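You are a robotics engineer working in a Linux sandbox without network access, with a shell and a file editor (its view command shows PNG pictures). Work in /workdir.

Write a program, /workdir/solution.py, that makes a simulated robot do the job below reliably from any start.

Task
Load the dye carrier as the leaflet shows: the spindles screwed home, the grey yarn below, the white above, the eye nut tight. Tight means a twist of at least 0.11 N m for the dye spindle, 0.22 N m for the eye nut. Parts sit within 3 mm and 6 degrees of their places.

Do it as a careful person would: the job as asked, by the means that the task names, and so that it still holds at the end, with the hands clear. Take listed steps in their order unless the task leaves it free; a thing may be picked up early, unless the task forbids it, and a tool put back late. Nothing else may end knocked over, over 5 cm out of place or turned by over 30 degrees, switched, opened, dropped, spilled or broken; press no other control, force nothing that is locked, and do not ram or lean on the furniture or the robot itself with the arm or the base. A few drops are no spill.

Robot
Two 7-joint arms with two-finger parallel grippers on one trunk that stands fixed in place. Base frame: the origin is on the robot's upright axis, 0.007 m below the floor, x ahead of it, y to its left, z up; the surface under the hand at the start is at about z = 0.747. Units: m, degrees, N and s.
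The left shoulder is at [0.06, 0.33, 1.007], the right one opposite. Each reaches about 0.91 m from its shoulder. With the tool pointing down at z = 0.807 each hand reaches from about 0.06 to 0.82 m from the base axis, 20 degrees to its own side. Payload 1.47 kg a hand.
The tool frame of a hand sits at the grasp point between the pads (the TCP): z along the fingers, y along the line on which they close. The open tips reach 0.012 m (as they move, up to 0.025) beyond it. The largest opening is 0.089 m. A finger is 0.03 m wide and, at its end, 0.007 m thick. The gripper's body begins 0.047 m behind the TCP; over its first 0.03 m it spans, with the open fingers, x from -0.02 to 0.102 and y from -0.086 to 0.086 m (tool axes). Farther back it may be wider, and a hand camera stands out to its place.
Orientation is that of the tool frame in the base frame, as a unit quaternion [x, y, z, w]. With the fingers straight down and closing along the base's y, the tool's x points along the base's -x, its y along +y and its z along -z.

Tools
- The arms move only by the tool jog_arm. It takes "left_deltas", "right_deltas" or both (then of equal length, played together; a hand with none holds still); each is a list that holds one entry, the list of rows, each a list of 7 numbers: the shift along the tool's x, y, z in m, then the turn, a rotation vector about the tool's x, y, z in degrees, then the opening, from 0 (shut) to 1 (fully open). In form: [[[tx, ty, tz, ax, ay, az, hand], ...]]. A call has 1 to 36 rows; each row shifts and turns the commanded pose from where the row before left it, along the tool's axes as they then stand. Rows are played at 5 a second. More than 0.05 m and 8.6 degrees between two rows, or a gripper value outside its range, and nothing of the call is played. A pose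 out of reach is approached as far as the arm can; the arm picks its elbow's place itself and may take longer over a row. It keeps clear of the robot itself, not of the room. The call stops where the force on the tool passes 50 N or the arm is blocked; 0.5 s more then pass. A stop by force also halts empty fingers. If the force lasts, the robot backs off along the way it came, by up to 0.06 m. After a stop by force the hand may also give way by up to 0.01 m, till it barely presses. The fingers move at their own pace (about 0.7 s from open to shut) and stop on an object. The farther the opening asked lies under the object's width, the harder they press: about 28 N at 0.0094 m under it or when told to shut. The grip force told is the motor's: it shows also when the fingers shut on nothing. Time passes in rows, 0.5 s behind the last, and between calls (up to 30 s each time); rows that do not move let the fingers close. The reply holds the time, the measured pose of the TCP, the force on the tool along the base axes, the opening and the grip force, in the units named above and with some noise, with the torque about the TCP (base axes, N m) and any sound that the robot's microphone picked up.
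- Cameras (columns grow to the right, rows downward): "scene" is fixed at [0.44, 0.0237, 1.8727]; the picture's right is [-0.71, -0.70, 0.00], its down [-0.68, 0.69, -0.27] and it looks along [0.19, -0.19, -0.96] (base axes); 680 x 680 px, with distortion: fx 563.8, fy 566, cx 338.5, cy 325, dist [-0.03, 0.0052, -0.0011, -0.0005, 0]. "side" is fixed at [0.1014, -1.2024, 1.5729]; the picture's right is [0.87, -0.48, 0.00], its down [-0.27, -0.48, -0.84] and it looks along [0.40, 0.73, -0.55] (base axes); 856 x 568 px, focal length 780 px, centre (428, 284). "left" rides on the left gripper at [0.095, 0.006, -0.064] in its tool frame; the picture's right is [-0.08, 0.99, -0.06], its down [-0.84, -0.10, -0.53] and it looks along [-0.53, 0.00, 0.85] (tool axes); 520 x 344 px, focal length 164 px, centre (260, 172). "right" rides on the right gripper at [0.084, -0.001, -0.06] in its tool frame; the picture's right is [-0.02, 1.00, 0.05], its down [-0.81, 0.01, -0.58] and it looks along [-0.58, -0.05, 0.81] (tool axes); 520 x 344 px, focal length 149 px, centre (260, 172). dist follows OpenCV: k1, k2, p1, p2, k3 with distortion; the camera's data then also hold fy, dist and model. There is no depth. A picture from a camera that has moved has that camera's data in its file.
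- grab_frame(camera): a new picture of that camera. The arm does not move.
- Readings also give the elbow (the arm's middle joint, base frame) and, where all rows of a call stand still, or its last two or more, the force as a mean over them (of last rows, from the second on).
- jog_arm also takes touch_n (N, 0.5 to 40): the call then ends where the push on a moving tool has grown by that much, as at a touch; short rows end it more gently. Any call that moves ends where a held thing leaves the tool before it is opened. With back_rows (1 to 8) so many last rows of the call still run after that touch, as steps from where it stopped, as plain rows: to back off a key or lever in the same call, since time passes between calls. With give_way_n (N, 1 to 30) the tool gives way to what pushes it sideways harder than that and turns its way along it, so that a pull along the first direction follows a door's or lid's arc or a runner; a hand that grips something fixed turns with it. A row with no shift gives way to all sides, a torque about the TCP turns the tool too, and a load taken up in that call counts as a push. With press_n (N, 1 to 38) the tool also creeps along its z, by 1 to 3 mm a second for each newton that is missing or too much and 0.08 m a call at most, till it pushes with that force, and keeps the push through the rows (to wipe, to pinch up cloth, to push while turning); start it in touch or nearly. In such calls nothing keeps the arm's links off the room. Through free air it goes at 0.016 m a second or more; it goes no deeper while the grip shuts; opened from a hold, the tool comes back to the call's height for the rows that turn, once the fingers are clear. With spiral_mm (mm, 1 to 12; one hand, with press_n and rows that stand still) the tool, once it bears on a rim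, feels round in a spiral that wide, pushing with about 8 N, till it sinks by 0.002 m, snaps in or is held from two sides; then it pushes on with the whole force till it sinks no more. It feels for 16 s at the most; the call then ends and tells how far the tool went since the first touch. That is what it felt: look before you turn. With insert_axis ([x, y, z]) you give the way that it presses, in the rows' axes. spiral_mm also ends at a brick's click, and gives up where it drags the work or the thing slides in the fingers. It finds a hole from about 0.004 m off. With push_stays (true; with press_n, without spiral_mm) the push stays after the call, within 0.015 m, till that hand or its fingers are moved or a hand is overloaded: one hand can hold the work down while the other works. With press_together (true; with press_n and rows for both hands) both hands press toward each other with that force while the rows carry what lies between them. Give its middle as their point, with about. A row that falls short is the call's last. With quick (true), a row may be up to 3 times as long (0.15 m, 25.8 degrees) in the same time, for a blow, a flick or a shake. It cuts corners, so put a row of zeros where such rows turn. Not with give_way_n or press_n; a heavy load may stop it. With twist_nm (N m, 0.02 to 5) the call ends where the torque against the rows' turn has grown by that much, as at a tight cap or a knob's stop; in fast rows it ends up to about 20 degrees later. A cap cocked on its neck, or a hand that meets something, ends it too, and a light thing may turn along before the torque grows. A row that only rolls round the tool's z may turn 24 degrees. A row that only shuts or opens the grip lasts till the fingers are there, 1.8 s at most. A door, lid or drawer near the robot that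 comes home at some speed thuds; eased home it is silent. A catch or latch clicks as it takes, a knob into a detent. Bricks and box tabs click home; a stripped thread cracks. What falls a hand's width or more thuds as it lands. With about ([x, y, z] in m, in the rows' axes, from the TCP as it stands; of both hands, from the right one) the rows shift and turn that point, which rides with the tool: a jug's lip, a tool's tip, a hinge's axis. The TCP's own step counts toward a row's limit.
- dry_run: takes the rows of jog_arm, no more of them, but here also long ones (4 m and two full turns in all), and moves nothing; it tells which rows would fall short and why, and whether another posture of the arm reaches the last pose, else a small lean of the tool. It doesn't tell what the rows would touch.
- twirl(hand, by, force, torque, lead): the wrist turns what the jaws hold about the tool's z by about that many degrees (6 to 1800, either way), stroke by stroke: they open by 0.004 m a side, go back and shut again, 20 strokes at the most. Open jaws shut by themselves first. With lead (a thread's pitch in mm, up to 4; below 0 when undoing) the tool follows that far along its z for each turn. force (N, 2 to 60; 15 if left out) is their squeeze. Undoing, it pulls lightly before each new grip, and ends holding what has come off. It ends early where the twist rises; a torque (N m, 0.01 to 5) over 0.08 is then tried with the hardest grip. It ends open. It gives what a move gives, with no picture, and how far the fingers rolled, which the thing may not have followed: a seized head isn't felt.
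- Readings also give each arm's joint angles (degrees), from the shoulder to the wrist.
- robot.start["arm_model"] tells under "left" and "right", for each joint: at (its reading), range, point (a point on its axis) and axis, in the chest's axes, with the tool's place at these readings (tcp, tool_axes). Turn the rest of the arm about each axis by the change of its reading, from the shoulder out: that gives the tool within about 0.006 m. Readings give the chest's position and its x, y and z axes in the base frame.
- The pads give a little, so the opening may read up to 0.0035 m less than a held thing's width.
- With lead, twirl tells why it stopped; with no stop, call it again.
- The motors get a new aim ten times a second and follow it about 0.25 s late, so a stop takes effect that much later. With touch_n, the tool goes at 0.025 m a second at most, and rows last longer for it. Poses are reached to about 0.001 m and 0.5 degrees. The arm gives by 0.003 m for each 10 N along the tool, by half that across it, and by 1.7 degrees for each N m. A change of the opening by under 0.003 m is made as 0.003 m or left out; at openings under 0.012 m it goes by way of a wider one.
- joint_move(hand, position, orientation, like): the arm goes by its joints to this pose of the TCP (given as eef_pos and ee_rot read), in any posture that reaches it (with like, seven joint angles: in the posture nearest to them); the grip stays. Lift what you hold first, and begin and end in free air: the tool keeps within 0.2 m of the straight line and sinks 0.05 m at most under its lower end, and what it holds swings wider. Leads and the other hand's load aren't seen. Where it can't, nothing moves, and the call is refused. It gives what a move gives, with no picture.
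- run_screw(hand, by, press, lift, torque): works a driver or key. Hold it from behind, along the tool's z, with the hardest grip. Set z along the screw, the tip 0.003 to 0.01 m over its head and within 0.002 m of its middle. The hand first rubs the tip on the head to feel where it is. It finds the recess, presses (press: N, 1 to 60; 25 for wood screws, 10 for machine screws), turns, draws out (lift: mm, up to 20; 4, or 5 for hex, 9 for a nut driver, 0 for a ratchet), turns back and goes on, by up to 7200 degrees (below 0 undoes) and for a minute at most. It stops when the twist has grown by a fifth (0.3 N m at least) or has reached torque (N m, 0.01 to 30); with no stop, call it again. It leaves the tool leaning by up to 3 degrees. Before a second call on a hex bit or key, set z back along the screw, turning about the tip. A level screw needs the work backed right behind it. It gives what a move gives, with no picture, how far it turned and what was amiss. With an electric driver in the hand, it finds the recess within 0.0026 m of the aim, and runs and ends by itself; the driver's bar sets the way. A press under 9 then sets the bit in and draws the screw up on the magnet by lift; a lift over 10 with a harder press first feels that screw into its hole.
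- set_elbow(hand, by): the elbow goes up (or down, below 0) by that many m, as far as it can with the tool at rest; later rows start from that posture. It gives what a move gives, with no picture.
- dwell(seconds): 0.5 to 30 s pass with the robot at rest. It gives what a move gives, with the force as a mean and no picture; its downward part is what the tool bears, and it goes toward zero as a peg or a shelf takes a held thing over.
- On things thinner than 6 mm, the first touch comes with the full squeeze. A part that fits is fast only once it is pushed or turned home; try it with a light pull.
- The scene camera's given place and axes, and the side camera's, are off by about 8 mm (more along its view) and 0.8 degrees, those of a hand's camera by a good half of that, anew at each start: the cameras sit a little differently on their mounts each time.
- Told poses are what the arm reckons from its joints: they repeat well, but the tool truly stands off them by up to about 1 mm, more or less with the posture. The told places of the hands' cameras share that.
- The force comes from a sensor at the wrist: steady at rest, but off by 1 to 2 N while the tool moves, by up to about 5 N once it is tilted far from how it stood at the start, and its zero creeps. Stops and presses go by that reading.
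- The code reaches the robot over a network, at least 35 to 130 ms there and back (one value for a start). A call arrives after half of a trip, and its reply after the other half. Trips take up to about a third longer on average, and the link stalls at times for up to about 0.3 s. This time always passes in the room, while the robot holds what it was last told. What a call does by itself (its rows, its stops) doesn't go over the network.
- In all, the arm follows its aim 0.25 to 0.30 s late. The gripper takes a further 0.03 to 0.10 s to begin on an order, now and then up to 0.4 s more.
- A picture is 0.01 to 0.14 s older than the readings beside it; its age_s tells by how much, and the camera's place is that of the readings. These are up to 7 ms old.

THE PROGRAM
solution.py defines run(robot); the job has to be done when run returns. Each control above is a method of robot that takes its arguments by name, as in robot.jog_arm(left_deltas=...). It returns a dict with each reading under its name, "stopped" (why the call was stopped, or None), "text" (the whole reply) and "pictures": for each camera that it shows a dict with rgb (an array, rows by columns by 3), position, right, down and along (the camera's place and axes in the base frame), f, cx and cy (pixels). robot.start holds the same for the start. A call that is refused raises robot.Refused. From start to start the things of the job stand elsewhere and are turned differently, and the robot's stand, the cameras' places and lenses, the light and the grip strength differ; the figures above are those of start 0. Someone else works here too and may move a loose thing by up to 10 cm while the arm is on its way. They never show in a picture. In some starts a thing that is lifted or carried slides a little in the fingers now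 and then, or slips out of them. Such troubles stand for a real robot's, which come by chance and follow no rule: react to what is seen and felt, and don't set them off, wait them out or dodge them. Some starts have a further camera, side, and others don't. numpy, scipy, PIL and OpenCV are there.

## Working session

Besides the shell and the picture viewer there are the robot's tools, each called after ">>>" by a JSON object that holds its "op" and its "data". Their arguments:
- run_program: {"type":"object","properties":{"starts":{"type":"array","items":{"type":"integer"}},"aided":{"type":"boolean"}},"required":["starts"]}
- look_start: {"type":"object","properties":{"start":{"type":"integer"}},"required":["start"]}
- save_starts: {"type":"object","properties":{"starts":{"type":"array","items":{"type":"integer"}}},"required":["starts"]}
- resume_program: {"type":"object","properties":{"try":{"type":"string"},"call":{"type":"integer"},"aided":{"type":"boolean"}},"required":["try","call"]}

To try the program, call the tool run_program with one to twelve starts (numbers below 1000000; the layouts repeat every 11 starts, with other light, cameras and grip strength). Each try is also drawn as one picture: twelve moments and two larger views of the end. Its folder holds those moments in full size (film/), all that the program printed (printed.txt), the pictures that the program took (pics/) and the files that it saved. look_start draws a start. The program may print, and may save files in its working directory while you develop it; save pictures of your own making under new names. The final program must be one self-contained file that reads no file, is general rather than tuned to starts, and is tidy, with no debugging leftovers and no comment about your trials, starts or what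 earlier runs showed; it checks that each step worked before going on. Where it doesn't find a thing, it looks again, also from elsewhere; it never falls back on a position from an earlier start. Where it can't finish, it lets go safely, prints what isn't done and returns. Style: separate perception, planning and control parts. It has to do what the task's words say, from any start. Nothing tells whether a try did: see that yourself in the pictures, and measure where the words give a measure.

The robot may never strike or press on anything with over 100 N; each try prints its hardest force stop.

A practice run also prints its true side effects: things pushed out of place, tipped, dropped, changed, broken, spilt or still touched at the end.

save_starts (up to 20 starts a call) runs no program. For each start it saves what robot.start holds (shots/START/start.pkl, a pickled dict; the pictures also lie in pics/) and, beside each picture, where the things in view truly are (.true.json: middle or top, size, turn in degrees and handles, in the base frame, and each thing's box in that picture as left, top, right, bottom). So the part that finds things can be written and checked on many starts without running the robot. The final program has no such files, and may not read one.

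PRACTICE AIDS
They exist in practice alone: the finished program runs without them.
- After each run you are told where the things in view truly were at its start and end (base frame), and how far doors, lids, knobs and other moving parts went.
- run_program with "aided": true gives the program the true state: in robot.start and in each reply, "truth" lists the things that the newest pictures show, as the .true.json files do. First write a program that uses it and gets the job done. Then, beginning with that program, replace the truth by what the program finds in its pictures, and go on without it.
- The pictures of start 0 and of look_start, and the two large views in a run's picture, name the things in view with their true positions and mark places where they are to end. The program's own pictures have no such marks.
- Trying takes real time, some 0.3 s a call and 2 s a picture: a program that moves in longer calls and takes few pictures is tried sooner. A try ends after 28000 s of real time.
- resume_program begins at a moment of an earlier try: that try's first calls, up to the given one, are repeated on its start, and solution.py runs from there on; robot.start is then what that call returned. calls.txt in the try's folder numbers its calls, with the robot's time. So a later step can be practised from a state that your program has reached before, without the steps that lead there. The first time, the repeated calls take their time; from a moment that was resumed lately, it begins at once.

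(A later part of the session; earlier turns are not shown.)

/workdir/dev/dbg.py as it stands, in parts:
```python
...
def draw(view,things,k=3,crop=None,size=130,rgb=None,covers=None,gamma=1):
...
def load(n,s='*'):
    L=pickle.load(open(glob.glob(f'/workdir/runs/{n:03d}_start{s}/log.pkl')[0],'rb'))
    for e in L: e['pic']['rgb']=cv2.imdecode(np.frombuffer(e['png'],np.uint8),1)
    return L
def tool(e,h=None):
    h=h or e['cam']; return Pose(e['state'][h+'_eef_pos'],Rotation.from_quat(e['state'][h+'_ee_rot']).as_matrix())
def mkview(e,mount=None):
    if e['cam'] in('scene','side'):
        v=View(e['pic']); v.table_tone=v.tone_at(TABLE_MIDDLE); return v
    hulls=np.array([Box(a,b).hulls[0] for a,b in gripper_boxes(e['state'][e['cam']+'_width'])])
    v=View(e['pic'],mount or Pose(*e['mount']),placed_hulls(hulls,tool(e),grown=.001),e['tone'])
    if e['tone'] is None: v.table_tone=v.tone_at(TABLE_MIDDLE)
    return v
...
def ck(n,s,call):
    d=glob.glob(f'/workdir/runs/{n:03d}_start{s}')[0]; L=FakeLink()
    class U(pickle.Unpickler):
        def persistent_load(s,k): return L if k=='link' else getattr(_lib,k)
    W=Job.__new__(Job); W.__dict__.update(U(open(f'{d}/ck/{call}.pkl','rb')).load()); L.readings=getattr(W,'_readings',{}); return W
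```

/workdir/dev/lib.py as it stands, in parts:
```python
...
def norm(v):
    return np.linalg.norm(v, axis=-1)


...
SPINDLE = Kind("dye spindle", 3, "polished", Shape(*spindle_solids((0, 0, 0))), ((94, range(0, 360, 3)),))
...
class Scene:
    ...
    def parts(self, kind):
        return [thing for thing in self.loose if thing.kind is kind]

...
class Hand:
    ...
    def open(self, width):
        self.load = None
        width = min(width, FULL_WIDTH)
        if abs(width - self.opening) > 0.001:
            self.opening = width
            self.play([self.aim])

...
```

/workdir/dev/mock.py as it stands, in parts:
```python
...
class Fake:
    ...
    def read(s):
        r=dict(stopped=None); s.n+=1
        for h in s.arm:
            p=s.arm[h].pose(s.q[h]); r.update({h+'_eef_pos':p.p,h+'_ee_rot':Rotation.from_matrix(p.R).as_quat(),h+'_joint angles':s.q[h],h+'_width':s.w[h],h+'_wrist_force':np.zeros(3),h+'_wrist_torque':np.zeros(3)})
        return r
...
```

>>> {"op": "run_program", "data": {"starts": [22,23,24,25,26,27,28,29,30,31,32,19], "aided": true}}

```text
start 22: the program ran to its end; ended at 1707 s after 968 calls; force stops 0; side effects: none; picture: runs/028_start22/film.png
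truly, at the start (base frame, m): carrier base middle [0.716, -0.155, 0.836], turned 36.0 degrees; grey trial package middle [0.55, 0.154, 0.77], turned 141.0 degrees; white trial package middle [0.756, -0.358, 0.77], turned 83.0 degrees; package spacer middle [0.635, -0.406, 0.751], turned 79.0 degrees; sealing cone middle [0.476, -0.366, 0.753], turned -107.0 degrees; grey trial package middle [0.473, 0.287, 0.77], turned 71.0 degrees; white trial package middle [0.563, -0.471, 0.77], turned -132.0 degrees; package spacer middle [0.554, 0.27, 0.751], turned -117.0 degrees; sealing cone middle [0.842, 0.182, 0.753], turned 169.0 degrees; grey trial package middle [0.717, 0.186, 0.77], turned 60.0 degrees; white trial package middle [0.638, -0.574, 0.77], turned 92.0 degrees; package spacer middle [0.505, -0.211, 0.751], turned -65.0 degrees; sealing cone middle [0.867, -0.515, 0.753], turned -155.0 degrees; star plate middle [0.77, -0.483, 0.763], turned -75.0 degrees; thick washer middle [0.633, 0.3, 0.751], turned 169.0 degrees; dye spindle middle [0.814, 0.245, 0.759], turned 74.0 degrees
truly, at the end (base frame, m): carrier base middle [0.44, -0.054, 0.836], turned 42.0 degrees; grey trial package middle [0.399, -0.009, 0.807], turned -96.0 degrees; white trial package middle [0.421, -0.113, 0.862], turned 135.0 degrees; package spacer middle [0.421, -0.113, 0.835], turned 8.0 degrees; sealing cone middle [0.5, -0.041, 0.891], turned -84.0 degrees; grey trial package middle [0.499, -0.041, 0.807], turned 63.0 degrees; white trial package middle [0.5, -0.042, 0.862], turned -61.0 degrees; package spacer middle [0.5, -0.042, 0.834], turned -122.0 degrees; sealing cone middle [0.399, -0.008, 0.891], turned 102.0 degrees; grey trial package middle [0.42, -0.113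, 0.807], turned -6.0 degrees; white trial package middle [0.399, -0.009, 0.862], turned -135.0 degrees; package spacer middle [0.399, -0.009, 0.835], turned 28.0 degrees; sealing cone middle [0.42, -0.112, 0.891], turned -113.0 degrees; star plate middle [0.455, -0.051, 0.901], turned -78.0 degrees; thick washer middle [0.439, -0.055, 0.907], turned 91.0 degrees; dye spindle middle [0.399, -0.009, 0.837], turned 116.0 degrees
The carrier is loaded.

start 23: the program ran to its end; ended at 1738 s after 1016 calls; force stops 0; side effects: none; picture: runs/028_start23/film.png
truly, at the start (base frame, m): carrier base middle [0.679, 0.078, 0.832], turned -87.0 degrees; grey trial package middle [0.857, 0.155, 0.769], turned 122.0 degrees; white trial package middle [0.606, -0.154, 0.769], turned 158.0 degrees; package spacer middle [0.762, -0.087, 0.751], turned 91.0 degrees; sealing cone middle [0.564, -0.109, 0.753], turned 33.0 degrees; grey trial package middle [0.469, -0.014, 0.769], turned 55.0 degrees; white trial package middle [0.542, 0.464, 0.769], turned 20.0 degrees; package spacer middle [0.667, 0.449, 0.751], turned -115.0 degrees; sealing cone middle [0.507, 0.249, 0.753], turned -17.0 degrees; grey trial package middle [0.859, 0.005, 0.769], turned 30.0 degrees; white trial package middle [0.758, 0.445, 0.769], turned 83.0 degrees; package spacer middle [0.745, -0.369, 0.751], turned 69.0 degrees; sealing cone middle [0.608, -0.296, 0.753], turned 32.0 degrees; star plate middle [0.746, -0.315, 0.764], turned -111.0 degrees; thick washer middle [0.685, 0.563, 0.751], turned 177.0 degrees; dye spindle middle [0.636, 0.446, 0.763], turned 127.0 degrees
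truly, at the end (base frame, m): carrier base middle [0.526, 0.044, 0.832], turned -90.0 degrees; grey trial package middle [0.497, 0.094, 0.805], turned -133.0 degrees; white trial package middle [0.584, 0.044, 0.857], turned 137.0 degrees; package spacer middle [0.496, -0.007, 0.831], turned -16.0 degrees; sealing cone middle [0.496, -0.007, 0.884], turned 34.0 degrees; grey trial package middle [0.584, 0.043, 0.805], turned -4.0 degrees; white trial package middle [0.497, 0.094, 0.857], turned -20.0 degrees; package spacer middle [0.585, 0.043, 0.831], turned -118.0 degrees; sealing cone middle [0.584, 0.043, 0.884], turned -8.0 degrees; grey trial package middle [0.496, -0.007, 0.805], turned -166.0 degrees; white trial package middle [0.497, -0.006, 0.857], turned -18.0 degrees; package spacer middle [0.497, 0.094, 0.831], turned -121.0 degrees; sealing cone middle [0.497, 0.094, 0.884], turned 112.0 degrees; star plate middle [0.541, 0.044, 0.894], turned -91.0 degrees; thick washer middle [0.526, 0.044, 0.9], turned 76.0 degrees; dye spindle middle [0.496, -0.007, 0.833], turned -177.0 degrees
Trouble: the dye spindle didn't meet its thread.
Trouble: the right hand shut to 32 mm, not on 45 mm.
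The carrier is loaded.

start 24: the program ran to its end; ended at 724 s after 327 calls; force stops 0; side effects: none; picture: runs/028_start24/film.png
truly, at the start (base frame, m): carrier base middle [0.668, -0.059, 0.829], turned 40.0 degrees; grey trial package middle [0.475, -0.112, 0.763], turned 152.0 degrees; white trial package middle [0.582, -0.36, 0.763], turned -121.0 degrees; package spacer middle [0.488, 0.248, 0.745], turned -176.0 degrees; sealing cone middle [0.7, -0.324, 0.747], turned 82.0 degrees; grey trial package middle [0.593, 0.431, 0.763], turned -102.0 degrees; white trial package middle [0.732, 0.309, 0.763], turned -5.0 degrees; package spacer middle [0.801, 0.171, 0.745], turned -179.0 degrees; sealing cone middle [0.477, -0.212, 0.747], turned -94.0 degrees; grey trial package middle [0.813, 0.384, 0.763], turned -158.0 degrees; white trial package middle [0.662, -0.236, 0.763], turned -19.0 degrees; package spacer middle [0.59, 0.256, 0.745], turned -55.0 degrees; sealing cone middle [0.698, -0.387, 0.747], turned -116.0 degrees; star plate middle [0.812, -0.4, 0.757], turned -92.0 degrees; thick washer middle [0.565, -0.194, 0.745], turned 108.0 degrees; dye spindle middle [0.846, -0.055, 0.753], turned -8.0 degrees
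truly, at the end (base frame, m): carrier base middle [0.548, -0.01, 0.829], turned 43.0 degrees; grey trial package middle [0.475, -0.112, 0.763], turned 152.0 degrees; white trial package middle [0.582, -0.36, 0.763], turned -121.0 degrees; package spacer middle [0.488, 0.248, 0.745], turned -176.0 degrees; sealing cone middle [0.7, -0.324, 0.747], turned 82.0 degrees; grey trial package middle [0.593, 0.431, 0.763], turned -102.0 degrees; white trial package middle [0.732, 0.309, 0.763], turned -5.0 degrees; package spacer middle [0.801, 0.171, 0.745], turned -179.0 degrees; sealing cone middle [0.477, -0.212, 0.747], turned -94.0 degrees; grey trial package middle [0.813, 0.384, 0.763], turned -158.0 degrees; white trial package middle [0.662, -0.236, 0.763], turned -19.0 degrees; package spacer middle [0.59, 0.256, 0.745], turned -55.0 degrees; sealing cone middle [0.698, -0.387, 0.747], turned -116.0 degrees; star plate middle [0.812, -0.4, 0.757], turned -92.0 degrees; thick washer middle [0.565, -0.194, 0.745], turned 108.0 degrees; dye spindle middle [0.87, -0.053, 0.753], turned 5.0 degrees
Trouble: the right hand shut to 0 mm, not on 16 mm.
Trouble: the right hand shut to 0 mm, not on 16 mm.
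Trouble: there is no way to take the dye spindle.
Trouble: there is no way to take the dye spindle.
Trouble: there is no way to take the dye spindle.
Trouble: the right hand shut to 0 mm, not on 16 mm.
Trouble: there is no way to take the dye spindle.
Trouble: there is no way to take the dye spindle.
Not done: spindle 3 started, spindle 3 screwed home, spindle 3 tight, grey package 1 on, grey package 2 on, grey package 3 on, package spacer 1 on, package spacer 2 on, package spacer 3 on, white package 1 on, white package 2 on, white package 3 on, sealing cone 1 on, sealing cone 2 on, sealing cone 3 on, star plate on, thick washer on, eye nut started, eye nut tight.

start 25: the program ran to its end; ended at 1485 s after 884 calls; force stops 0; side effects: none; picture: runs/028_start25/film.png
truly, at the start (base frame, m): carrier base middle [0.65, 0.069, 0.822], turned -84.0 degrees; grey trial package middle [0.796, 0.371, 0.757], turned 17.0 degrees; white trial package middle [0.67, -0.073, 0.757], turned -1.0 degrees; package spacer middle [0.541, 0.46, 0.74], turned -104.0 degrees; sealing cone middle [0.532, -0.136, 0.742], turned -12.0 degrees; grey trial package middle [0.742, -0.112, 0.757], turned 103.0 degrees; white trial package middle [0.782, 0.072, 0.757], turned -146.0 degrees; package spacer middle [0.546, -0.054, 0.74], turned -77.0 degrees; sealing cone middle [0.615, -0.341, 0.742], turned -57.0 degrees; grey trial package middle [0.427, 0.221, 0.757], turned 167.0 degrees; white trial package middle [0.503, 0.277, 0.757], turned 145.0 degrees; package spacer middle [0.779, 0.161, 0.74], turned -62.0 degrees; sealing cone middle [0.642, -0.453, 0.742], turned -26.0 degrees; star plate middle [0.753, -0.323, 0.752], turned -83.0 degrees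; thick washer middle [0.596, 0.325, 0.739], turned 109.0 degrees; dye spindle middle [0.584, 0.464, 0.747], turned -166.0 degrees
truly, at the end (base frame, m): carrier base middle [0.488, 0.07, 0.822], turned -77.0 degrees; grey trial package middle [0.471, 0.012, 0.794], turned -60.0 degrees; white trial package middle [0.447, 0.112, 0.846], turned 74.0 degrees; package spacer middle [0.547, 0.083, 0.82], turned -110.0 degrees; sealing cone middle [0.546, 0.084, 0.875], turned -39.0 degrees; grey trial package middle [0.546, 0.083, 0.794], turned 93.0 degrees; white trial package middle [0.471, 0.013, 0.846], turned 163.0 degrees; package spacer middle [0.448, 0.113, 0.82], turned 66.0 degrees; sealing cone middle [0.448, 0.113, 0.875], turned 36.0 degrees; grey trial package middle [0.447, 0.112, 0.794], turned -70.0 degrees; white trial package middle [0.546, 0.084, 0.846], turned 149.0 degrees; package spacer middle [0.472, 0.013, 0.82], turned -130.0 degrees; sealing cone middle [0.472, 0.013, 0.875], turned 68.0 degrees; star plate middle [0.502, 0.074, 0.884], turned -77.0 degrees; thick washer middle [0.489, 0.07, 0.89], turned 53.0 degrees; dye spindle middle [0.471, 0.013, 0.823], turned -153.0 degrees
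Trouble: the left hand shut to 32 mm, not on 46 mm.
Trouble: the left hand fell short of its aim.
The carrier is loaded.

start 26: the program ran to its end; ended at 1361 s after 815 calls; force stops 0; side effects: none; picture: runs/028_start26/film.png
truly, at the start (base frame, m): carrier base middle [0.511, -0.063, 0.834], turned -97.0 degrees; grey trial package middle [0.724, 0.553, 0.77], turned -179.0 degrees; white trial package middle [0.35, -0.134, 0.77], turned -162.0 degrees; package spacer middle [0.521, -0.245, 0.753], turned 72.0 degrees; sealing cone middle [0.736, 0.429, 0.755], turned 51.0 degrees; grey trial package middle [0.356, -0.335, 0.77], turned 34.0 degrees; white trial package middle [0.556, 0.352, 0.77], turned -71.0 degrees; package spacer middle [0.542, 0.517, 0.753], turned 59.0 degrees; sealing cone middle [0.608, -0.218, 0.755], turned 108.0 degrees; grey trial package middle [0.728, 0.309, 0.77], turned 70.0 degrees; white trial package middle [0.723, -0.042, 0.77], turned 58.0 degrees; package spacer middle [0.721, -0.182, 0.753], turned -165.0 degrees; sealing cone middle [0.817, 0.068, 0.755], turned 18.0 degrees; star plate middle [0.714, -0.341, 0.765], turned -91.0 degrees; thick washer middle [0.886, 0.245, 0.752], turned 103.0 degrees; dye spindle middle [0.565, 0.118, 0.76], turned -77.0 degrees
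truly, at the end (base frame, m): carrier base middle [0.511, -0.063, 0.834], turned -97.0 degrees; grey trial package middle [0.569, -0.07, 0.807], turned 175.0 degrees; white trial package middle [0.488, -0.009, 0.859], turned -108.0 degrees; package spacer middle [0.475, -0.11, 0.833], turned -35.0 degrees; sealing cone middle [0.476, -0.109, 0.887], turned -55.0 degrees; grey trial package middle [0.488, -0.009, 0.807], turned 118.0 degrees; white trial package middle [0.475, -0.109, 0.859], turned -159.0 degrees; sealing cone middle [0.489, -0.009, 0.887], turned 171.0 degrees; grey trial package middle [0.476, -0.109, 0.807], turned -26.0 degrees; white trial package middle [0.569, -0.07, 0.859], turned 52.0 degrees; package spacer middle [0.569, -0.071, 0.833], turned -152.0 degrees; sealing cone middle [0.569, -0.07, 0.887], turned 31.0 degrees; star plate middle [0.526, -0.065, 0.896], turned -97.0 degrees; thick washer middle [0.511, -0.063, 0.902], turned 105.0 degrees; dye spindle middle [0.569, -0.07, 0.835], turned -66.0 degrees; dye spindle middle [0.475, -0.11, 0.835], turned -170.0 degrees
The carrier is loaded.

start 27: the program ran to its end; ended at 1568 s after 917 calls; force stops 0; side effects: none; picture: runs/028_start27/film.png
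truly, at the start (base frame, m): carrier base middle [0.643, 0.049, 0.831], turned -97.0 degrees; grey trial package middle [0.702, -0.172, 0.762], turned 40.0 degrees; white trial package middle [0.482, 0.293, 0.762], turned 132.0 degrees; package spacer middle [0.788, 0.097, 0.743], turned -161.0 degrees; sealing cone middle [0.822, -0.207, 0.745], turned 24.0 degrees; grey trial package middle [0.465, -0.051, 0.762], turned 122.0 degrees; white trial package middle [0.479, 0.157, 0.762], turned -78.0 degrees; package spacer middle [0.561, 0.303, 0.743], turned 68.0 degrees; sealing cone middle [0.526, -0.282, 0.745], turned -100.0 degrees; grey trial package middle [0.612, 0.367, 0.762], turned 158.0 degrees; white trial package middle [0.808, 0.218, 0.762], turned 121.0 degrees; package spacer middle [0.905, 0.336, 0.743], turned 123.0 degrees; sealing cone middle [0.734, 0.388, 0.745], turned 83.0 degrees; star plate middle [0.782, -0.353, 0.755], turned -94.0 degrees; thick washer middle [0.707, -0.258, 0.743], turned 158.0 degrees; dye spindle middle [0.69, 0.461, 0.751], turned -15.0 degrees
truly, at the end (base frame, m): carrier base middle [0.547, -0.007, 0.831], turned -102.0 degrees; grey trial package middle [0.505, -0.054, 0.801], turned -76.0 degrees; white trial package middle [0.528, 0.053, 0.857], turned 90.0 degrees; package spacer middle [0.504, -0.054, 0.829], turned 119.0 degrees; sealing cone middle [0.609, -0.02, 0.887], turned 12.0 degrees; grey trial package middle [0.527, 0.053, 0.801], turned 171.0 degrees; white trial package middle [0.504, -0.054, 0.857], turned -50.0 degrees; package spacer middle [0.527, 0.053, 0.829], turned 136.0 degrees; sealing cone middle [0.504, -0.054, 0.887], turned -50.0 degrees; grey trial package middle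 [0.609, -0.021, 0.801], turned 167.0 degrees; white trial package middle [0.608, -0.021, 0.857], turned 139.0 degrees; package spacer middle [0.608, -0.021, 0.829], turned 133.0 degrees; sealing cone middle [0.528, 0.053, 0.888], turned 20.0 degrees; star plate middle [0.563, -0.01, 0.898], turned -102.0 degrees; thick washer middle [0.547, -0.007, 0.905], turned 165.0 degrees; dye spindle middle [0.609, -0.021, 0.832], turned 115.0 degrees
Trouble: the left hand shut to 35 mm, not on 49 mm.
The carrier is loaded.

start 28: the program ran to its end; ended at 1795 s after 1153 calls; force stops 0; side effects: none; picture: runs/028_start28/film.png
truly, at the start (base frame, m): carrier base middle [0.698, 0.161, 0.833], turned -173.0 degrees; grey trial package middle [0.734, -0.012, 0.764], turned 27.0 degrees; white trial package middle [0.535, 0.368, 0.764], turned -171.0 degrees; package spacer middle [0.495, 0.549, 0.745], turned 158.0 degrees; sealing cone middle [0.757, 0.471, 0.747], turned -71.0 degrees; grey trial package middle [0.594, -0.133, 0.764], turned 139.0 degrees; white trial package middle [0.452, -0.003, 0.764], turned 62.0 degrees; package spacer middle [0.824, 0.556, 0.745], turned -26.0 degrees; sealing cone middle [0.468, -0.289, 0.747], turned 135.0 degrees; grey trial package middle [0.305, 0.434, 0.764], turned -99.0 degrees; white trial package middle [0.416, 0.407, 0.764], turned 16.0 degrees; package spacer middle [0.606, -0.027, 0.745], turned 110.0 degrees; sealing cone middle [0.532, -0.11, 0.747], turned -105.0 degrees; star plate middle [0.738, -0.296, 0.757], turned -76.0 degrees; thick washer middle [0.67, -0.233, 0.745], turned 161.0 degrees; dye spindle middle [0.496, 0.171, 0.753], turned -168.0 degrees
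truly, at the end (base frame, m): carrier base middle [0.495, 0.07, 0.833], turned -179.0 degrees; grey trial package middle [0.497, 0.007, 0.803], turned -59.0 degrees; white trial package middle [0.496, 0.007, 0.859], turned 139.0 degrees; package spacer middle [0.55, 0.103, 0.831], turned 151.0 degrees; sealing cone middle [0.549, 0.103, 0.889], turned -50.0 degrees; grey trial package middle [0.44, 0.1, 0.803], turned -120.0 degrees; white trial package middle [0.549, 0.103, 0.859], turned 120.0 degrees; package spacer middle [0.497, 0.007, 0.831], turned -98.0 degrees; sealing cone middle [0.44, 0.101, 0.889], turned 136.0 degrees; grey trial package middle [0.549, 0.103, 0.803], turned -117.0 degrees; white trial package middle [0.44, 0.101, 0.859], turned 8.0 degrees; package spacer middle [0.439, 0.101, 0.831], turned -33.0 degrees; sealing cone middle [0.496, 0.007, 0.889], turned -74.0 degrees; star plate middle [0.509, 0.078, 0.9], turned -58.0 degrees; thick washer middle [0.495, 0.071, 0.906], turned 164.0 degrees; dye spindle middle [0.549, 0.103, 0.834], turned 177.0 degrees
Trouble: the left hand shut to 41 mm, not on 54 mm.
Trouble: the spindle doesn't come tight.
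Trouble: the spindle doesn't come tight.
The carrier is loaded.

start 29: the program ran to its end; ended at 1600 s after 959 calls; force stops 0; side effects: none; picture: runs/028_start29/film.png
truly, at the start (base frame, m): carrier base middle [0.688, -0.105, 0.833], turned 65.0 degrees; grey trial package middle [0.799, -0.259, 0.769], turned 128.0 degrees; white trial package middle [0.471, 0.011, 0.769], turned -33.0 degrees; package spacer middle [0.703, -0.393, 0.751], turned 26.0 degrees; sealing cone middle [0.623, 0.273, 0.753], turned 116.0 degrees; grey trial package middle [0.786, 0.057, 0.769], turned -165.0 degrees; white trial package middle [0.574, -0.291, 0.769], turned 179.0 degrees; package spacer middle [0.44, -0.212, 0.751], turned 175.0 degrees; sealing cone middle [0.687, -0.54, 0.753], turned 141.0 degrees; grey trial package middle [0.586, -0.505, 0.769], turned 81.0 degrees; white trial package middle [0.514, 0.137, 0.769], turned -128.0 degrees; package spacer middle [0.757, 0.202, 0.751], turned -105.0 degrees; sealing cone middle [0.486, 0.321, 0.753], turned 146.0 degrees; star plate middle [0.763, -0.461, 0.763], turned -88.0 degrees; thick washer middle [0.542, -0.431, 0.75], turned 110.0 degrees; dye spindle middle [0.541, -0.122, 0.759], turned 162.0 degrees
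truly, at the end (base frame, m): carrier base middle [0.483, -0.09, 0.833], turned 75.0 degrees; grey trial package middle [0.425, -0.075, 0.806], turned -114.0 degrees; white trial package middle [0.425, -0.074, 0.858], turned -45.0 degrees; package spacer middle [0.498, -0.147, 0.832], turned -8.0 degrees; sealing cone middle [0.426, -0.075, 0.887], turned 71.0 degrees; grey trial package middle [0.498, -0.148, 0.806], turned 172.0 degrees; white trial package middle [0.525, -0.047, 0.858], turned -175.0 degrees; package spacer middle [0.426, -0.074, 0.832], turned 98.0 degrees; sealing cone middle [0.499, -0.148, 0.887], turned -134.0 degrees; grey trial package middle [0.525, -0.048, 0.806], turned 179.0 degrees; white trial package middle [0.498, -0.147, 0.858], turned -144.0 degrees; package spacer middle [0.525, -0.048, 0.832], turned -80.0 degrees; sealing cone middle [0.526, -0.048, 0.887], turned 151.0 degrees; star plate middle [0.494, -0.079, 0.897], turned -45.0 degrees; thick washer middle [0.483, -0.09, 0.903], turned 114.0 degrees; dye spindle middle [0.525, -0.048, 0.835], turned 45.0 degrees
The carrier is loaded.

start 30: the program ran to its end; ended at 1721 s after 1002 calls; force stops 0; side effects: none; picture: runs/028_start30/film.png
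truly, at the start (base frame, m): carrier base middle [0.746, -0.149, 0.829], turned 71.0 degrees; grey trial package middle [0.72, 0.11, 0.758], turned 21.0 degrees; white trial package middle [0.505, 0.253, 0.758], turned -178.0 degrees; package spacer middle [0.622, -0.542, 0.739], turned -11.0 degrees; sealing cone middle [0.715, -0.313, 0.741], turned 105.0 degrees; grey trial package middle [0.52, -0.118, 0.758], turned -110.0 degrees; white trial package middle [0.448, -0.066, 0.758], turned -58.0 degrees; package spacer middle [0.722, 0.202, 0.739], turned 25.0 degrees; sealing cone middle [0.47, 0.148, 0.741], turned -61.0 degrees; grey trial package middle [0.566, -0.468, 0.758], turned 67.0 degrees; white trial package middle [0.622, -0.363, 0.758], turned 77.0 degrees; package spacer middle [0.557, -0.217, 0.739], turned -118.0 degrees; sealing cone middle [0.602, 0.089, 0.741], turned 86.0 degrees; star plate middle [0.803, -0.557, 0.751], turned -87.0 degrees; thick washer middle [0.714, -0.393, 0.738], turned -141.0 degrees; dye spindle middle [0.83, 0.171, 0.747], turned 177.0 degrees
truly, at the end (base frame, m): carrier base middle [0.442, -0.133, 0.829], turned 77.0 degrees; grey trial package middle [0.461, -0.195, 0.798], turned -39.0 degrees; white trial package middle [0.461, -0.195, 0.856], turned 80.0 degrees; package spacer middle [0.46, -0.195, 0.827], turned -32.0 degrees; sealing cone middle [0.46, -0.195, 0.887], turned 72.0 degrees; grey trial package middle [0.378, -0.118, 0.798], turned 154.0 degrees; white trial package middle [0.486, -0.085, 0.856], turned -80.0 degrees; package spacer middle [0.486, -0.086, 0.827], turned 54.0 degrees; sealing cone middle [0.486, -0.086, 0.887], turned -35.0 degrees; grey trial package middle [0.486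, -0.086, 0.798], turned 153.0 degrees; white trial package middle [0.378, -0.118, 0.856], turned 83.0 degrees; package spacer middle [0.378, -0.118, 0.827], turned 1.0 degrees; sealing cone middle [0.379, -0.118, 0.887], turned 82.0 degrees; star plate middle [0.453, -0.121, 0.898], turned -43.0 degrees; thick washer middle [0.442, -0.134, 0.905], turned -106.0 degrees; dye spindle middle [0.378, -0.118, 0.83], turned 64.0 degrees
Trouble: the right hand shut to 42 mm, not on 56 mm.
Trouble: the dye spindle didn't meet its thread.
Trouble: there is no place for the dye spindle.
The carrier is loaded.

start 31: the program ran to its end; ended at 1603 s after 951 calls; force stops 0; side effects: none; picture: runs/028_start31/film.png
truly, at the start (base frame, m): carrier base middle [0.637, -0.085, 0.816], turned -75.0 degrees; grey trial package middle [0.805, 0.264, 0.752], turned -21.0 degrees; white trial package middle [0.697, -0.233, 0.752], turned -94.0 degrees; package spacer middle [0.447, 0.105, 0.735], turned -43.0 degrees; sealing cone middle [0.892, -0.372, 0.737], turned 112.0 degrees; grey trial package middle [0.465, -0.095, 0.752], turned -25.0 degrees; white trial package middle [0.526, -0.483, 0.752], turned -120.0 degrees; package spacer middle [0.78, -0.35, 0.735], turned 153.0 degrees; sealing cone middle [0.719, 0.173, 0.737], turned 49.0 degrees; grey trial package middle [0.398, 0.014, 0.752], turned -35.0 degrees; white trial package middle [0.493, -0.019, 0.752], turned 35.0 degrees; package spacer middle [0.595, -0.296, 0.735], turned 173.0 degrees; sealing cone middle [0.626, 0.366, 0.737], turned 84.0 degrees; star plate middle [0.739, -0.509, 0.747], turned -99.0 degrees; thick washer middle [0.8, -0.265, 0.734], turned 62.0 degrees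; dye spindle middle [0.5, 0.386, 0.742], turned -176.0 degrees
truly, at the end (base frame, m): carrier base middle [0.446, -0.11, 0.816], turned -79.0 degrees; grey trial package middle [0.427, -0.165, 0.788], turned -90.0 degrees; white trial package middle [0.408, -0.066, 0.84], turned -114.0 degrees; package spacer middle [0.504, -0.099, 0.814], turned -36.0 degrees; sealing cone middle [0.427, -0.165, 0.868], turned 171.0 degrees; grey trial package middle [0.503, -0.099, 0.788], turned -60.0 degrees; white trial package middle [0.503, -0.098, 0.84], turned -109.0 degrees; package spacer middle [0.427, -0.165, 0.814], turned 87.0 degrees; sealing cone middle [0.408, -0.065, 0.868], turned 10.0 degrees; grey trial package middle [0.408, -0.065, 0.788], turned 21.0 degrees; white trial package middle [0.427, -0.165, 0.84], turned -44.0 degrees; package spacer middle [0.408, -0.066, 0.814], turned -87.0 degrees; sealing cone middle [0.503, -0.099, 0.868], turned 50.0 degrees; star plate middle [0.461, -0.106, 0.878], turned -80.0 degrees; thick washer middle [0.445, -0.11, 0.884], turned 53.0 degrees; dye spindle middle [0.504, -0.099, 0.817], turned -95.0 degrees
Trouble: the dye spindle slipped out of the left hand.
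Trouble: the left hand shut to 36 mm, not on 51 mm.
The carrier is loaded.

start 32: the program ran to its end; ended at 1494 s after 932 calls; force stops 0; side effects: none; picture: runs/028_start32/film.png
truly, at the start (base frame, m): carrier base middle [0.741, -0.17, 0.828], turned -84.0 degrees; grey trial package middle [0.503, -0.425, 0.765], turned -167.0 degrees; white trial package middle [0.704, -0.305, 0.765], turned -124.0 degrees; package spacer middle [0.508, 0.172, 0.748], turned -96.0 degrees; sealing cone middle [0.403, -0.499, 0.75], turned 23.0 degrees; grey trial package middle [0.627, 0.176, 0.765], turned -79.0 degrees; white trial package middle [0.414, -0.134, 0.765], turned -19.0 degrees; package spacer middle [0.908, -0.343, 0.748], turned -101.0 degrees; sealing cone middle [0.51, -0.211, 0.75], turned -39.0 degrees; grey trial package middle [0.789, 0.035, 0.765], turned -81.0 degrees; white trial package middle [0.475, 0.075, 0.765], turned -103.0 degrees; package spacer middle [0.754, 0.168, 0.748], turned -21.0 degrees; sealing cone middle [0.395, 0.227, 0.75], turned -83.0 degrees; star plate middle [0.789, -0.441, 0.76], turned -91.0 degrees; thick washer middle [0.566, -0.074, 0.747], turned 36.0 degrees; dye spindle middle [0.868, 0.316, 0.755], turned -123.0 degrees
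truly, at the end (base frame, m): carrier base middle [0.504, -0.067, 0.828], turned -76.0 degrees; grey trial package middle [0.562, -0.053, 0.801], turned -161.0 degrees; white trial package middle [0.489, -0.123, 0.853], turned -90.0 degrees; package spacer middle [0.561, -0.053, 0.827], turned -89.0 degrees; sealing cone middle [0.561, -0.053, 0.881], turned 27.0 degrees; grey trial package middle [0.463, -0.025, 0.801], turned -107.0 degrees; white trial package middle [0.561, -0.053, 0.853], turned -67.0 degrees; package spacer middle [0.488, -0.124, 0.827], turned -179.0 degrees; sealing cone middle [0.464, -0.025, 0.881], turned -4.0 degrees; grey trial package middle [0.488, -0.124, 0.801], turned -136.0 degrees; white trial package middle [0.464, -0.025, 0.853], turned -148.0 degrees; package spacer middle [0.464, -0.025, 0.827], turned 13.0 degrees; sealing cone middle [0.488, -0.123, 0.881], turned 171.0 degrees; star plate middle [0.519, -0.063, 0.89], turned -76.0 degrees; thick washer middle [0.505, -0.067, 0.896], turned 43.0 degrees; dye spindle middle [0.561, -0.053, 0.83], turned 65.0 degrees
The carrier is loaded.

start 19: the program ran to its end; ended at 1459 s after 863 calls; force stops 0; side effects: none; picture: runs/028_start19/film.png
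truly, at the start (base frame, m): carrier base middle [0.746, -0.149, 0.829], turned 71.0 degrees; grey trial package middle [0.72, 0.11, 0.758], turned 21.0 degrees; white trial package middle [0.505, 0.253, 0.758], turned -178.0 degrees; package spacer middle [0.622, -0.542, 0.739], turned -11.0 degrees; sealing cone middle [0.715, -0.313, 0.741], turned 105.0 degrees; grey trial package middle [0.52, -0.118, 0.758], turned -110.0 degrees; white trial package middle [0.448, -0.066, 0.758], turned -58.0 degrees; package spacer middle [0.722, 0.202, 0.739], turned 25.0 degrees; sealing cone middle [0.47, 0.148, 0.741], turned -61.0 degrees; grey trial package middle [0.566, -0.468, 0.758], turned 67.0 degrees; white trial package middle [0.622, -0.363, 0.758], turned 77.0 degrees; package spacer middle [0.557, -0.217, 0.739], turned -118.0 degrees; sealing cone middle [0.602, 0.089, 0.741], turned 86.0 degrees; star plate middle [0.803, -0.557, 0.751], turned -87.0 degrees; thick washer middle [0.714, -0.393, 0.738], turned -141.0 degrees; dye spindle middle [0.83, 0.171, 0.747], turned 177.0 degrees
truly, at the end (base frame, m): carrier base middle [0.445, -0.127, 0.829], turned 73.0 degrees; grey trial package middle [0.459, -0.19, 0.798], turned -42.0 degrees; white trial package middle [0.46, -0.19, 0.856], turned 76.0 degrees; package spacer middle [0.46, -0.19, 0.827], turned -35.0 degrees; sealing cone middle [0.459, -0.19, 0.887], turned 158.0 degrees; grey trial package middle [0.383, -0.108, 0.798], turned 137.0 degrees; white trial package middle [0.383, -0.108, 0.856], turned -46.0 degrees; package spacer middle [0.493, -0.082, 0.827], turned 50.0 degrees; sealing cone middle [0.492, -0.082, 0.887], turned -38.0 degrees; grey trial package middle [0.493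, -0.082, 0.798], turned 84.0 degrees; white trial package middle [0.493, -0.083, 0.856], turned 139.0 degrees; package spacer middle [0.382, -0.108, 0.827], turned -4.0 degrees; sealing cone middle [0.383, -0.108, 0.887], turned 79.0 degrees; star plate middle [0.457, -0.116, 0.898], turned -47.0 degrees; thick washer middle [0.445, -0.127, 0.905], turned -160.0 degrees; dye spindle middle [0.46, -0.191, 0.83], turned 140.0 degrees
The carrier is loaded.
```

```bash
cd /workdir; ./sm 28 | grep -v "^==.*step 27" ; ./tr 28 24 215 330 | grep -v "swing\|joint_move\|withdraw\|look_from/open" | cut -c1-175 | head -60; cat /tmp/mock_bg.txt | sed "s,np.float64,,g" | grep -c .; grep "MISHAP\|HIT\|SHORT\|Error" /tmp/mock_bg.txt | sed 's/ sh:[^ ]*//g; s/ h[0-9][^ ]*//g' | cut -c1-200
```

```text
   127 (ck 103) 2 start_screw MISHAP the dye spindle didn't meet its thread
   610 (ck 599) 15 stack MISHAP the right hand shut to 32 mm, not on 45 mm
== 028_start24 CHECKPOINT 327 step 9 withdraw 
   178 (ck 169) 5 start_screw MISHAP the right hand shut to 0 mm, not on 16 mm
   194 (ck 169) 5 start_screw MISHAP the right hand shut to 0 mm, not on 16 mm
   303 (ck 303) 8 start_screw MISHAP there is no way to take the dye spindle
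   309 (ck 303) 8 start_screw MISHAP there is no way to take the dye spindle
   310 (ck 303) 8 start_screw MISHAP there is no way to take the dye spindle
   321 (ck 303) 8 start_screw MISHAP the right hand shut to 0 mm, not on 16 mm
   326 (ck 303) 8 start_screw MISHAP there is no way to take the dye spindle
   327 (ck 303) 8 start_screw MISHAP there is no way to take the dye spindle
   428 (ck 419) 14 stack MISHAP the left hand shut to 32 mm, not on 46 mm
   562 (ck 553) 19 stack MISHAP the left hand fell short of its aim
   490 (ck 481) 15 stack MISHAP the left hand shut to 35 mm, not on 49 mm
   26 (ck 18) 1 bring_base MISHAP the left hand shut to 41 mm, not on 54 mm
   478 (ck 361) 10 tighten_spindle MISHAP the spindle doesn't come tight
   599 (ck 361) 10 tighten_spindle MISHAP the spindle doesn't come tight
   60 (ck 22) 1 bring_base MISHAP the right hand shut to 42 mm, not on 56 mm
   161 (ck 127) 2 start_screw MISHAP the dye spindle didn't meet its thread
   181 (ck 127) 2 start_screw MISHAP there is no place for the dye spindle
   347 (ck 308) 8 start_screw MISHAP the dye spindle slipped out of the left hand
   491 (ck 482) 13 stack MISHAP the left hand shut to 36 mm, not on 51 mm
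215 PIC 25 left pick/look_from/look
   SEE True dye spindle m=[0.421, 0.4041, 0.7536] yaw=135.0 z=[0.706, 0.707, -0.056] s=0.9798 sc=0.74 moved [1.0, 1.2, 0.1] err [-67.0, 156.1, 8.6]
216 457.5 l pick/descend/move 0.4082 0.3916 0.8258 F 0.6 -0.3 0.7 w 0.034 q7 -148.1 
217 460.3 l pick/descend/feel 0.4065 0.3896 0.7734 F 0.5 -0.4 0.8 w 0.034 q7 -148.7 
218 461.6 l pick/grip/shuts_on 0.4065 0.3896 0.7735 F 0.9 -0.2 0.8 w 0.0156 q7 -148.7 
219 463.2 l fetch/pick/move 0.4082 0.3922 0.8479 F 0.1 -0.4 -0.6 w 0.0156 q7 -147.8 
222 PIC 26 left fetch/pass_over/look
   LOAD dye spindle d [1.2, -0.0, -0.9] rot 0.5 sc=0.87 TRUE [209.6, 432.4, 3.1]
223 474.8 r fetch/pass_over/open 0.0934 -0.7052 1.0577 F -0.1 0.4 0.1 w 0.036 q7 0.9 
227 482.2 r fetch/pass_over/move 0.4601 -0.2002 1.0651 F -0.4 0.4 0.5 w 0.036 q7 -2.6 
228 484.7 r fetch/pass_over/feel 0.4596 -0.1996 1.0201 F -0.2 0.1 0.2 w 0.036 q7 -2.7 
229 485.9 r pass_over/grip/shuts_on 0.4596 -0.1997 1.0201 F 0.2 -0.8 0.2 w 0.0156 q7 -2.6 
230 487.0 l fetch/pass_over/open 0.4533 -0.1818 0.9412 F 0.5 -0.4 0.5 w 0.0355 q7 14.8 
231 488.2 l fetch/pass_over/move 0.4332 -0.1256 0.942 F 0.5 -0.4 0.7 w 0.0355 q7 15.0 
235 PIC 27 right pass_over/note_load/look
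   LOAD dye spindle d [-1.8, -0.0, -0.4] rot 1.5 sc=0.88 TRUE [433.1, 5.1, 207.9]
238 PIC 28 right start_screw/bring_over/look
   LOAD dye spindle d [0.2, -0.0, -0.3] rot -0.3 sc=0.86 TRUE [-369.7, -45.6, 121.7]
   BASE True  m=[0.5477, -0.0097, 0.8292] yaw=12.3  s=0.9798 sc=0.90 moved [0.9, -0.5, 0.0]
239 503.9 r start_screw/poise/move 0.5072 0.0347 0.9162 F -0.4 0.3 -1.3 w 0.0156 q7 -133.2 
240 504.8 r poise/settle/move 0.5069 0.0349 0.9069 F -0.1 0.6 -1.1 w 0.0156 q7 -133.1 
241 506.7 r start_screw/feel 0.5061 0.0355 0.8994 F -0.6 1.0 -1.8 w 0.0156 q7 -133.0  ST 6: TOUCH
242 514.5 r start_screw/turn 0.5061 0.0361 0.8977 F -6.1 -2.9 4.1 w 0.0156 q7 152.1 
243 516.5 r start_screw/is_held_fast 0.5061 0.036 0.8977 F -2.6 -0.5 -2.8 w 0.0156 q7 152.2  ST 6: TOUCH
CHECKPOINT 243 step 6 run_spindle_down 
244 517.5 r run_spindle_down/reach_top/open 0.5077 0.0362 0.898 F -0.3 0.4 0.2 w 0.0276 q7 152.1 
245 518.3 r run_spindle_down/reach_top/move 0.5072 0.0354 0.8979 F -0.1 0.5 0.1 w 0.0276 q7 152.1 
246 521.8 r run_spindle_down/roll 0.507 0.0355 0.8986 F -0.2 0.2 0.3 w 0.0276 q7 -148.8 
247 522.8 r run_spindle_down/grip/shuts_on 0.5065 0.0359 0.8979 F -0.8 1.7 0.2 w 0.0156 q7 -148.8 
248 526.7 r run_spindle_down/roll 0.5064 0.0361 0.8961 F 0.5 3.3 0.1 w 0.0156 q7 149.8 
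249 527.7 r run_spindle_down/open 0.5074 0.0353 0.8971 F -0.1 0.3 0.0 w 0.0276 q7 149.7 
250 531.2 r run_spindle_down/roll 0.5074 0.0349 0.8963 F -0.2 0.6 0.4 w 0.0276 q7 -149.6 
251 532.2 r run_spindle_down/grip/shuts_on 0.5065 0.0356 0.8969 F -0.6 1.3 0.2 w 0.0156 q7 -149.5 
252 535.7 r run_spindle_down/roll 0.5063 0.0362 0.8952 F -1.0 2.9 0.2 w 0.0156 q7 149.5 
253 536.8 r run_spindle_down/open 0.5069 0.0348 0.8952 F -0.3 0.5 0.1 w 0.0276 q7 148.9 
254 540.2 r run_spindle_down/roll 0.5063 0.0354 0.8951 F -0.1 0.5 0.0 w 0.0276 q7 -148.3 
255 541.3 r run_spindle_down/grip/shuts_on 0.5065 0.0358 0.8954 F 0.0 1.7 0.0 w 0.0156 q7 -148.4 
256 545.5 r run_spindle_down/roll 0.5062 0.0362 0.8936 F -0.4 3.9 0.5 w 0.0156 q7 148.7 
257 546.5 r run_spindle_down/open 0.5071 0.0351 0.8944 F -0.3 0.3 0.0 w 0.0276 q7 148.6 
258 550.0 r run_spindle_down/roll 0.507 0.0351 0.8945 F -0.8 0.1 0.0 w 0.0276 q7 -148.9 
259 551.0 r run_spindle_down/grip/shuts_on 0.507 0.0356 0.8945 F -0.2 2.3 0.4 w 0.0156 q7 -148.9 
260 554.9 r run_spindle_down/roll 0.5065 0.0365 0.8928 F -1.9 2.7 0.2 w 0.0156 q7 149.1 
261 555.9 r run_spindle_down/open 0.5069 0.0351 0.8927 F 0.0 0.2 0.0 w 0.0276 q7 149.0 
262 559.4 r run_spindle_down/roll 0.5069 0.0351 0.8926 F -0.1 0.5 0.5 w 0.0276 q7 -149.5 
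263 560.4 r run_spindle_down/grip/shuts_on 0.5066 0.0356 0.8927 F 0.0 1.9 0.5 w 0.0156 q7 -149.4 
264 563.9 r run_spindle_down/roll 0.506 0.0362 0.891 F 0.1 3.1 0.3 w 0.0156 q7 149.9 
265 564.9 r run_spindle_down/open 0.5068 0.035 0.8921 F 0.0 0.4 0.2 w 0.0276 q7 149.9 
266 568.4 r run_spindle_down/roll 0.5068 0.0354 0.8917 F 0.2 0.6 0.4 w 0.0276 q7 -149.3 
267 569.5 r run_spindle_down/grip/shuts_on 0.5069 0.0356 0.8918 F 0.0 2.3 0.4 w 0.0156 q7 -149.4 
268 573.0 r run_spindle_down/roll 0.5061 0.0364 0.8899 F -1.1 3.2 0.2 w 0.0156 q7 148.5 
269 574.2 r run_spindle_down/open 0.5066 0.035 0.8901 F -0.4 0.2 -0.1 w 0.0276 q7 148.5 
270 577.7 r run_spindle_down/roll 0.5068 0.0348 0.89 F -0.2 0.6 0.3 w 0.0276 q7 -148.5 
271 578.7 r run_spindle_down/grip/shuts_on 0.5062 0.0357 0.8899 F -0.4 1.1 0.2 w 0.0156 q7 -148.5 
272 581.6 r run_spindle_down/roll 0.5067 0.0358 0.8889 F 1.4 1.9 0.4 w 0.0156 q7 24.5  ST 10: the torque grew by the amount asked
273 583.1 r run_spindle_down/open 0.5054 0.0352 0.8889 F -0.4 0.5 0.1 w 0.0276 q7 24.0 
274 585.5 r run_spindle_down/roll 0.5055 0.0351 0.889 F -0.6 0.7 0.4 w 0.0276 q7 -156.2 
275 586.8 r run_spindle_down/grip/shuts_on 0.5052 0.0354 0.8887 F -0.8 0.1 0.2 w 0.0156 q7 -156.1 
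276 587.6 r run_spindle_down/roll 0.5053 0.0354 0.8887 F -0.2 0.6 0.0 w 0.0156 q7 -155.8  ST 2: the torque grew by the amount asked
277 588.7 r run_spindle_down/open 0.5053 0.0353 0.8888 F -0.2 0.4 0.2 w 0.0276 q7 -155.8 
278 589.5 r run_spindle_down/roll 0.5054 0.0354 0.8891 F -0.3 0.4 0.1 w 0.0276 q7 -165.3 
42
1005 148s 519 w2 B(0.48,-0.08) TIGHTx4 MISHAP[star plate on] there is no way to take the star plate stack/fetch/g/shift
122 53s 590 w2 SHORT:<module>/withdraw/let_go
```

```bash
cd /workdir && cat > tm <<'P'
#!/bin/bash
# tm batch start from to : trace without travel
/workdir/tr $1 $2 $3 $4 | grep -v "swing\|joint_move\|withdraw\|look_from/open\|CHECKPOINT.*mishap\|SURVEY" | sed 's/ s=[0-9.]*//; s/ TRUE \[[-0-9., ]*\]$//' | cut -c1-165
P
chmod +x tm; ./tm 28 24 170 214 | grep -v "PIC"; ./tm 28 24 303 330| grep -v "PIC"; cat > /tmp/a.py <<'P'
exec(open('/workdir/dev/dbg.py').read())
L=load(28,24); ims=[]
for c in (178,194,309,321):
    W=ck(28,24,f'{c}m'); sc=W.scene
    e=[e for e in L if e['n']<=c and 'pick' in e['tag']][-1]; v=mkview(e)
    t=min(sc.parts(SPINDLE),key=lambda t:norm(t.middle-tool(e).p))
    ims.append(draw(v,sc.loose,k=2,crop=t.middle,size=190))
cv2.imwrite('/workdir/v/a.png',np.hstack(ims)[:,:,::-1])
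P
python3 /tmp/a.py
```

```text
   SEE True dye spindle m=[0.8325, -0.0508, 0.7676] yaw=10.5 z=[0.175, -0.945, -0.276] sc=0.63 moved [-4.7, 6.0, 5.2] err [-13.5, 4.2, 14.6]
176 352.0 r pick/descend/move 0.8117 -0.0501 0.8421 F -0.2 0.2 -0.1 w 0.0336 q7 -85.7 
177 355.0 r pick/descend/feel 0.8228 -0.0391 0.7917 F 0.0 0.4 -0.4 w 0.0336 q7 -84.9 
178 357.0 r pick/grip/shuts_on 0.8228 -0.0391 0.7916 F 0.0 0.4 -0.2 w 0.0 q7 -84.9 
MISHAP the right hand shut to 0 mm, not on 16 mm
   SEE True dye spindle m=[0.8381, -0.0568, 0.7676] yaw=11.0 z=[0.184, -0.944, -0.275] sc=0.63 moved [-3.3, 1.0, 14.0] err [-7.9, -1.8, 14.6]
   SEE True dye spindle m=[0.8384, -0.0544, 0.7571] yaw=7.6 z=[0.131, -0.984, -0.122] sc=0.61 moved [0.4, 2.4, -10.4] err [-7.6, 0.6, 4.1]
   SEE True dye spindle m=[0.8407, -0.054, 0.7549] yaw=8.6 z=[0.15, -0.985, -0.089] sc=0.64 moved [2.3, 0.4, -2.2] err [-5.3, 1.0, 1.9]
192 398.5 r pick/descend/move 0.8085 -0.0339 0.8243 F 0.0 0.4 -0.2 w 0.0331 q7 -72.2 
193 401.3 r pick/descend/feel 0.8266 -0.0284 0.7756 F -0.2 0.0 0.1 w 0.0331 q7 -72.4 
194 402.6 r pick/grip/shuts_on 0.8278 -0.0281 0.782 F -2.4 -0.5 6.0 w 0.0 q7 -72.2 
MISHAP the right hand shut to 0 mm, not on 16 mm
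   SEE True dye spindle m=[0.4938, 0.3408, 0.7535] yaw=100.6 z=[0.981, 0.183, -0.07] sc=0.69 moved [-0.6, 4.5, -0.0] err [5.8, 92.8, 8.5]
203 434.1 l pick/descend/move 0.4779 0.3384 0.8255 F 0.5 -0.1 0.8 w 0.0336 q7 9.4 
204 437.0 l pick/descend/feel 0.4761 0.3371 0.7727 F 0.1 0.0 0.7 w 0.0336 q7 10.8 
205 438.3 l pick/grip/shuts_on 0.4761 0.3371 0.7729 F 0.3 -0.4 0.8 w 0.0156 q7 10.7 
206 439.9 l shift/pick/move 0.4794 0.3387 0.8483 F 0.2 -0.1 -1.0 w 0.0156 q7 9.0 
208 442.8 l shift/lay_down/move 0.4068 0.3905 0.828 F 0.3 -0.4 -0.9 w 0.0156 q7 31.2 
209 445.6 l shift/lay_down/feel 0.4076 0.3901 0.7763 F 0.3 -0.3 -0.5 w 0.0156 q7 31.0 
210 447.2 l shift/lay_down/feel 0.4074 0.39 0.7727 F 0.8 -0.2 0.4 w 0.0151 q7 31.0  ST 5: TOUCH
211 448.7 l shift/lay_down/open 0.4074 0.39 0.7727 F 0.4 -0.7 0.7 w 0.0264 q7 31.0 
212 450.3 l shift/lay_down/move 0.4098 0.3924 0.8476 F 0.4 -0.4 0.6 w 0.0264 q7 31.3 
303 624.1 r tighten_spindle/move 0.462 0.0479 0.8604 F -0.2 0.5 0.4 w 0.0492 q7 -57.7 
CHECKPOINT 303 step 8 start_screw dye spindle
MISHAP there is no way to take the dye spindle
MISHAP there is no way to take the dye spindle
MISHAP there is no way to take the dye spindle
   SEE True dye spindle m=[0.8642, -0.0459, 0.7694] yaw=-170.3 z=[-0.165, 0.964, 0.208] sc=0.54 moved [1.1, 11.9, 15.9] err [-2.8, 7.1, 16.4]
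   SEE True dye spindle m=[0.859, -0.0589, 0.7653] yaw=-170.5 z=[-0.164, 0.977, 0.139] sc=0.55 moved [-5.2, -13.0, -4.2] err [-8.0, -5.9, 12.3]
318 692.1 r pick/descend/move 0.8352 -0.0896 0.8315 F -0.1 0.4 -0.3 w 0.034 q7 -85.7 
319 693.7 r pick/descend/move 0.8352 -0.0895 0.8275 F -0.2 0.6 -0.1 w 0.034 q7 -84.9 
320 696.6 r pick/descend/feel 0.8523 -0.0822 0.7795 F -0.3 0.5 -0.2 w 0.034 q7 -84.0 
321 697.8 r pick/grip/shuts_on 0.8525 -0.0822 0.7799 F -0.6 0.4 2.8 w 0.0 q7 -84.0 
MISHAP the right hand shut to 0 mm, not on 16 mm
MISHAP there is no way to take the dye spindle
MISHAP there is no way to take the dye spindle
```

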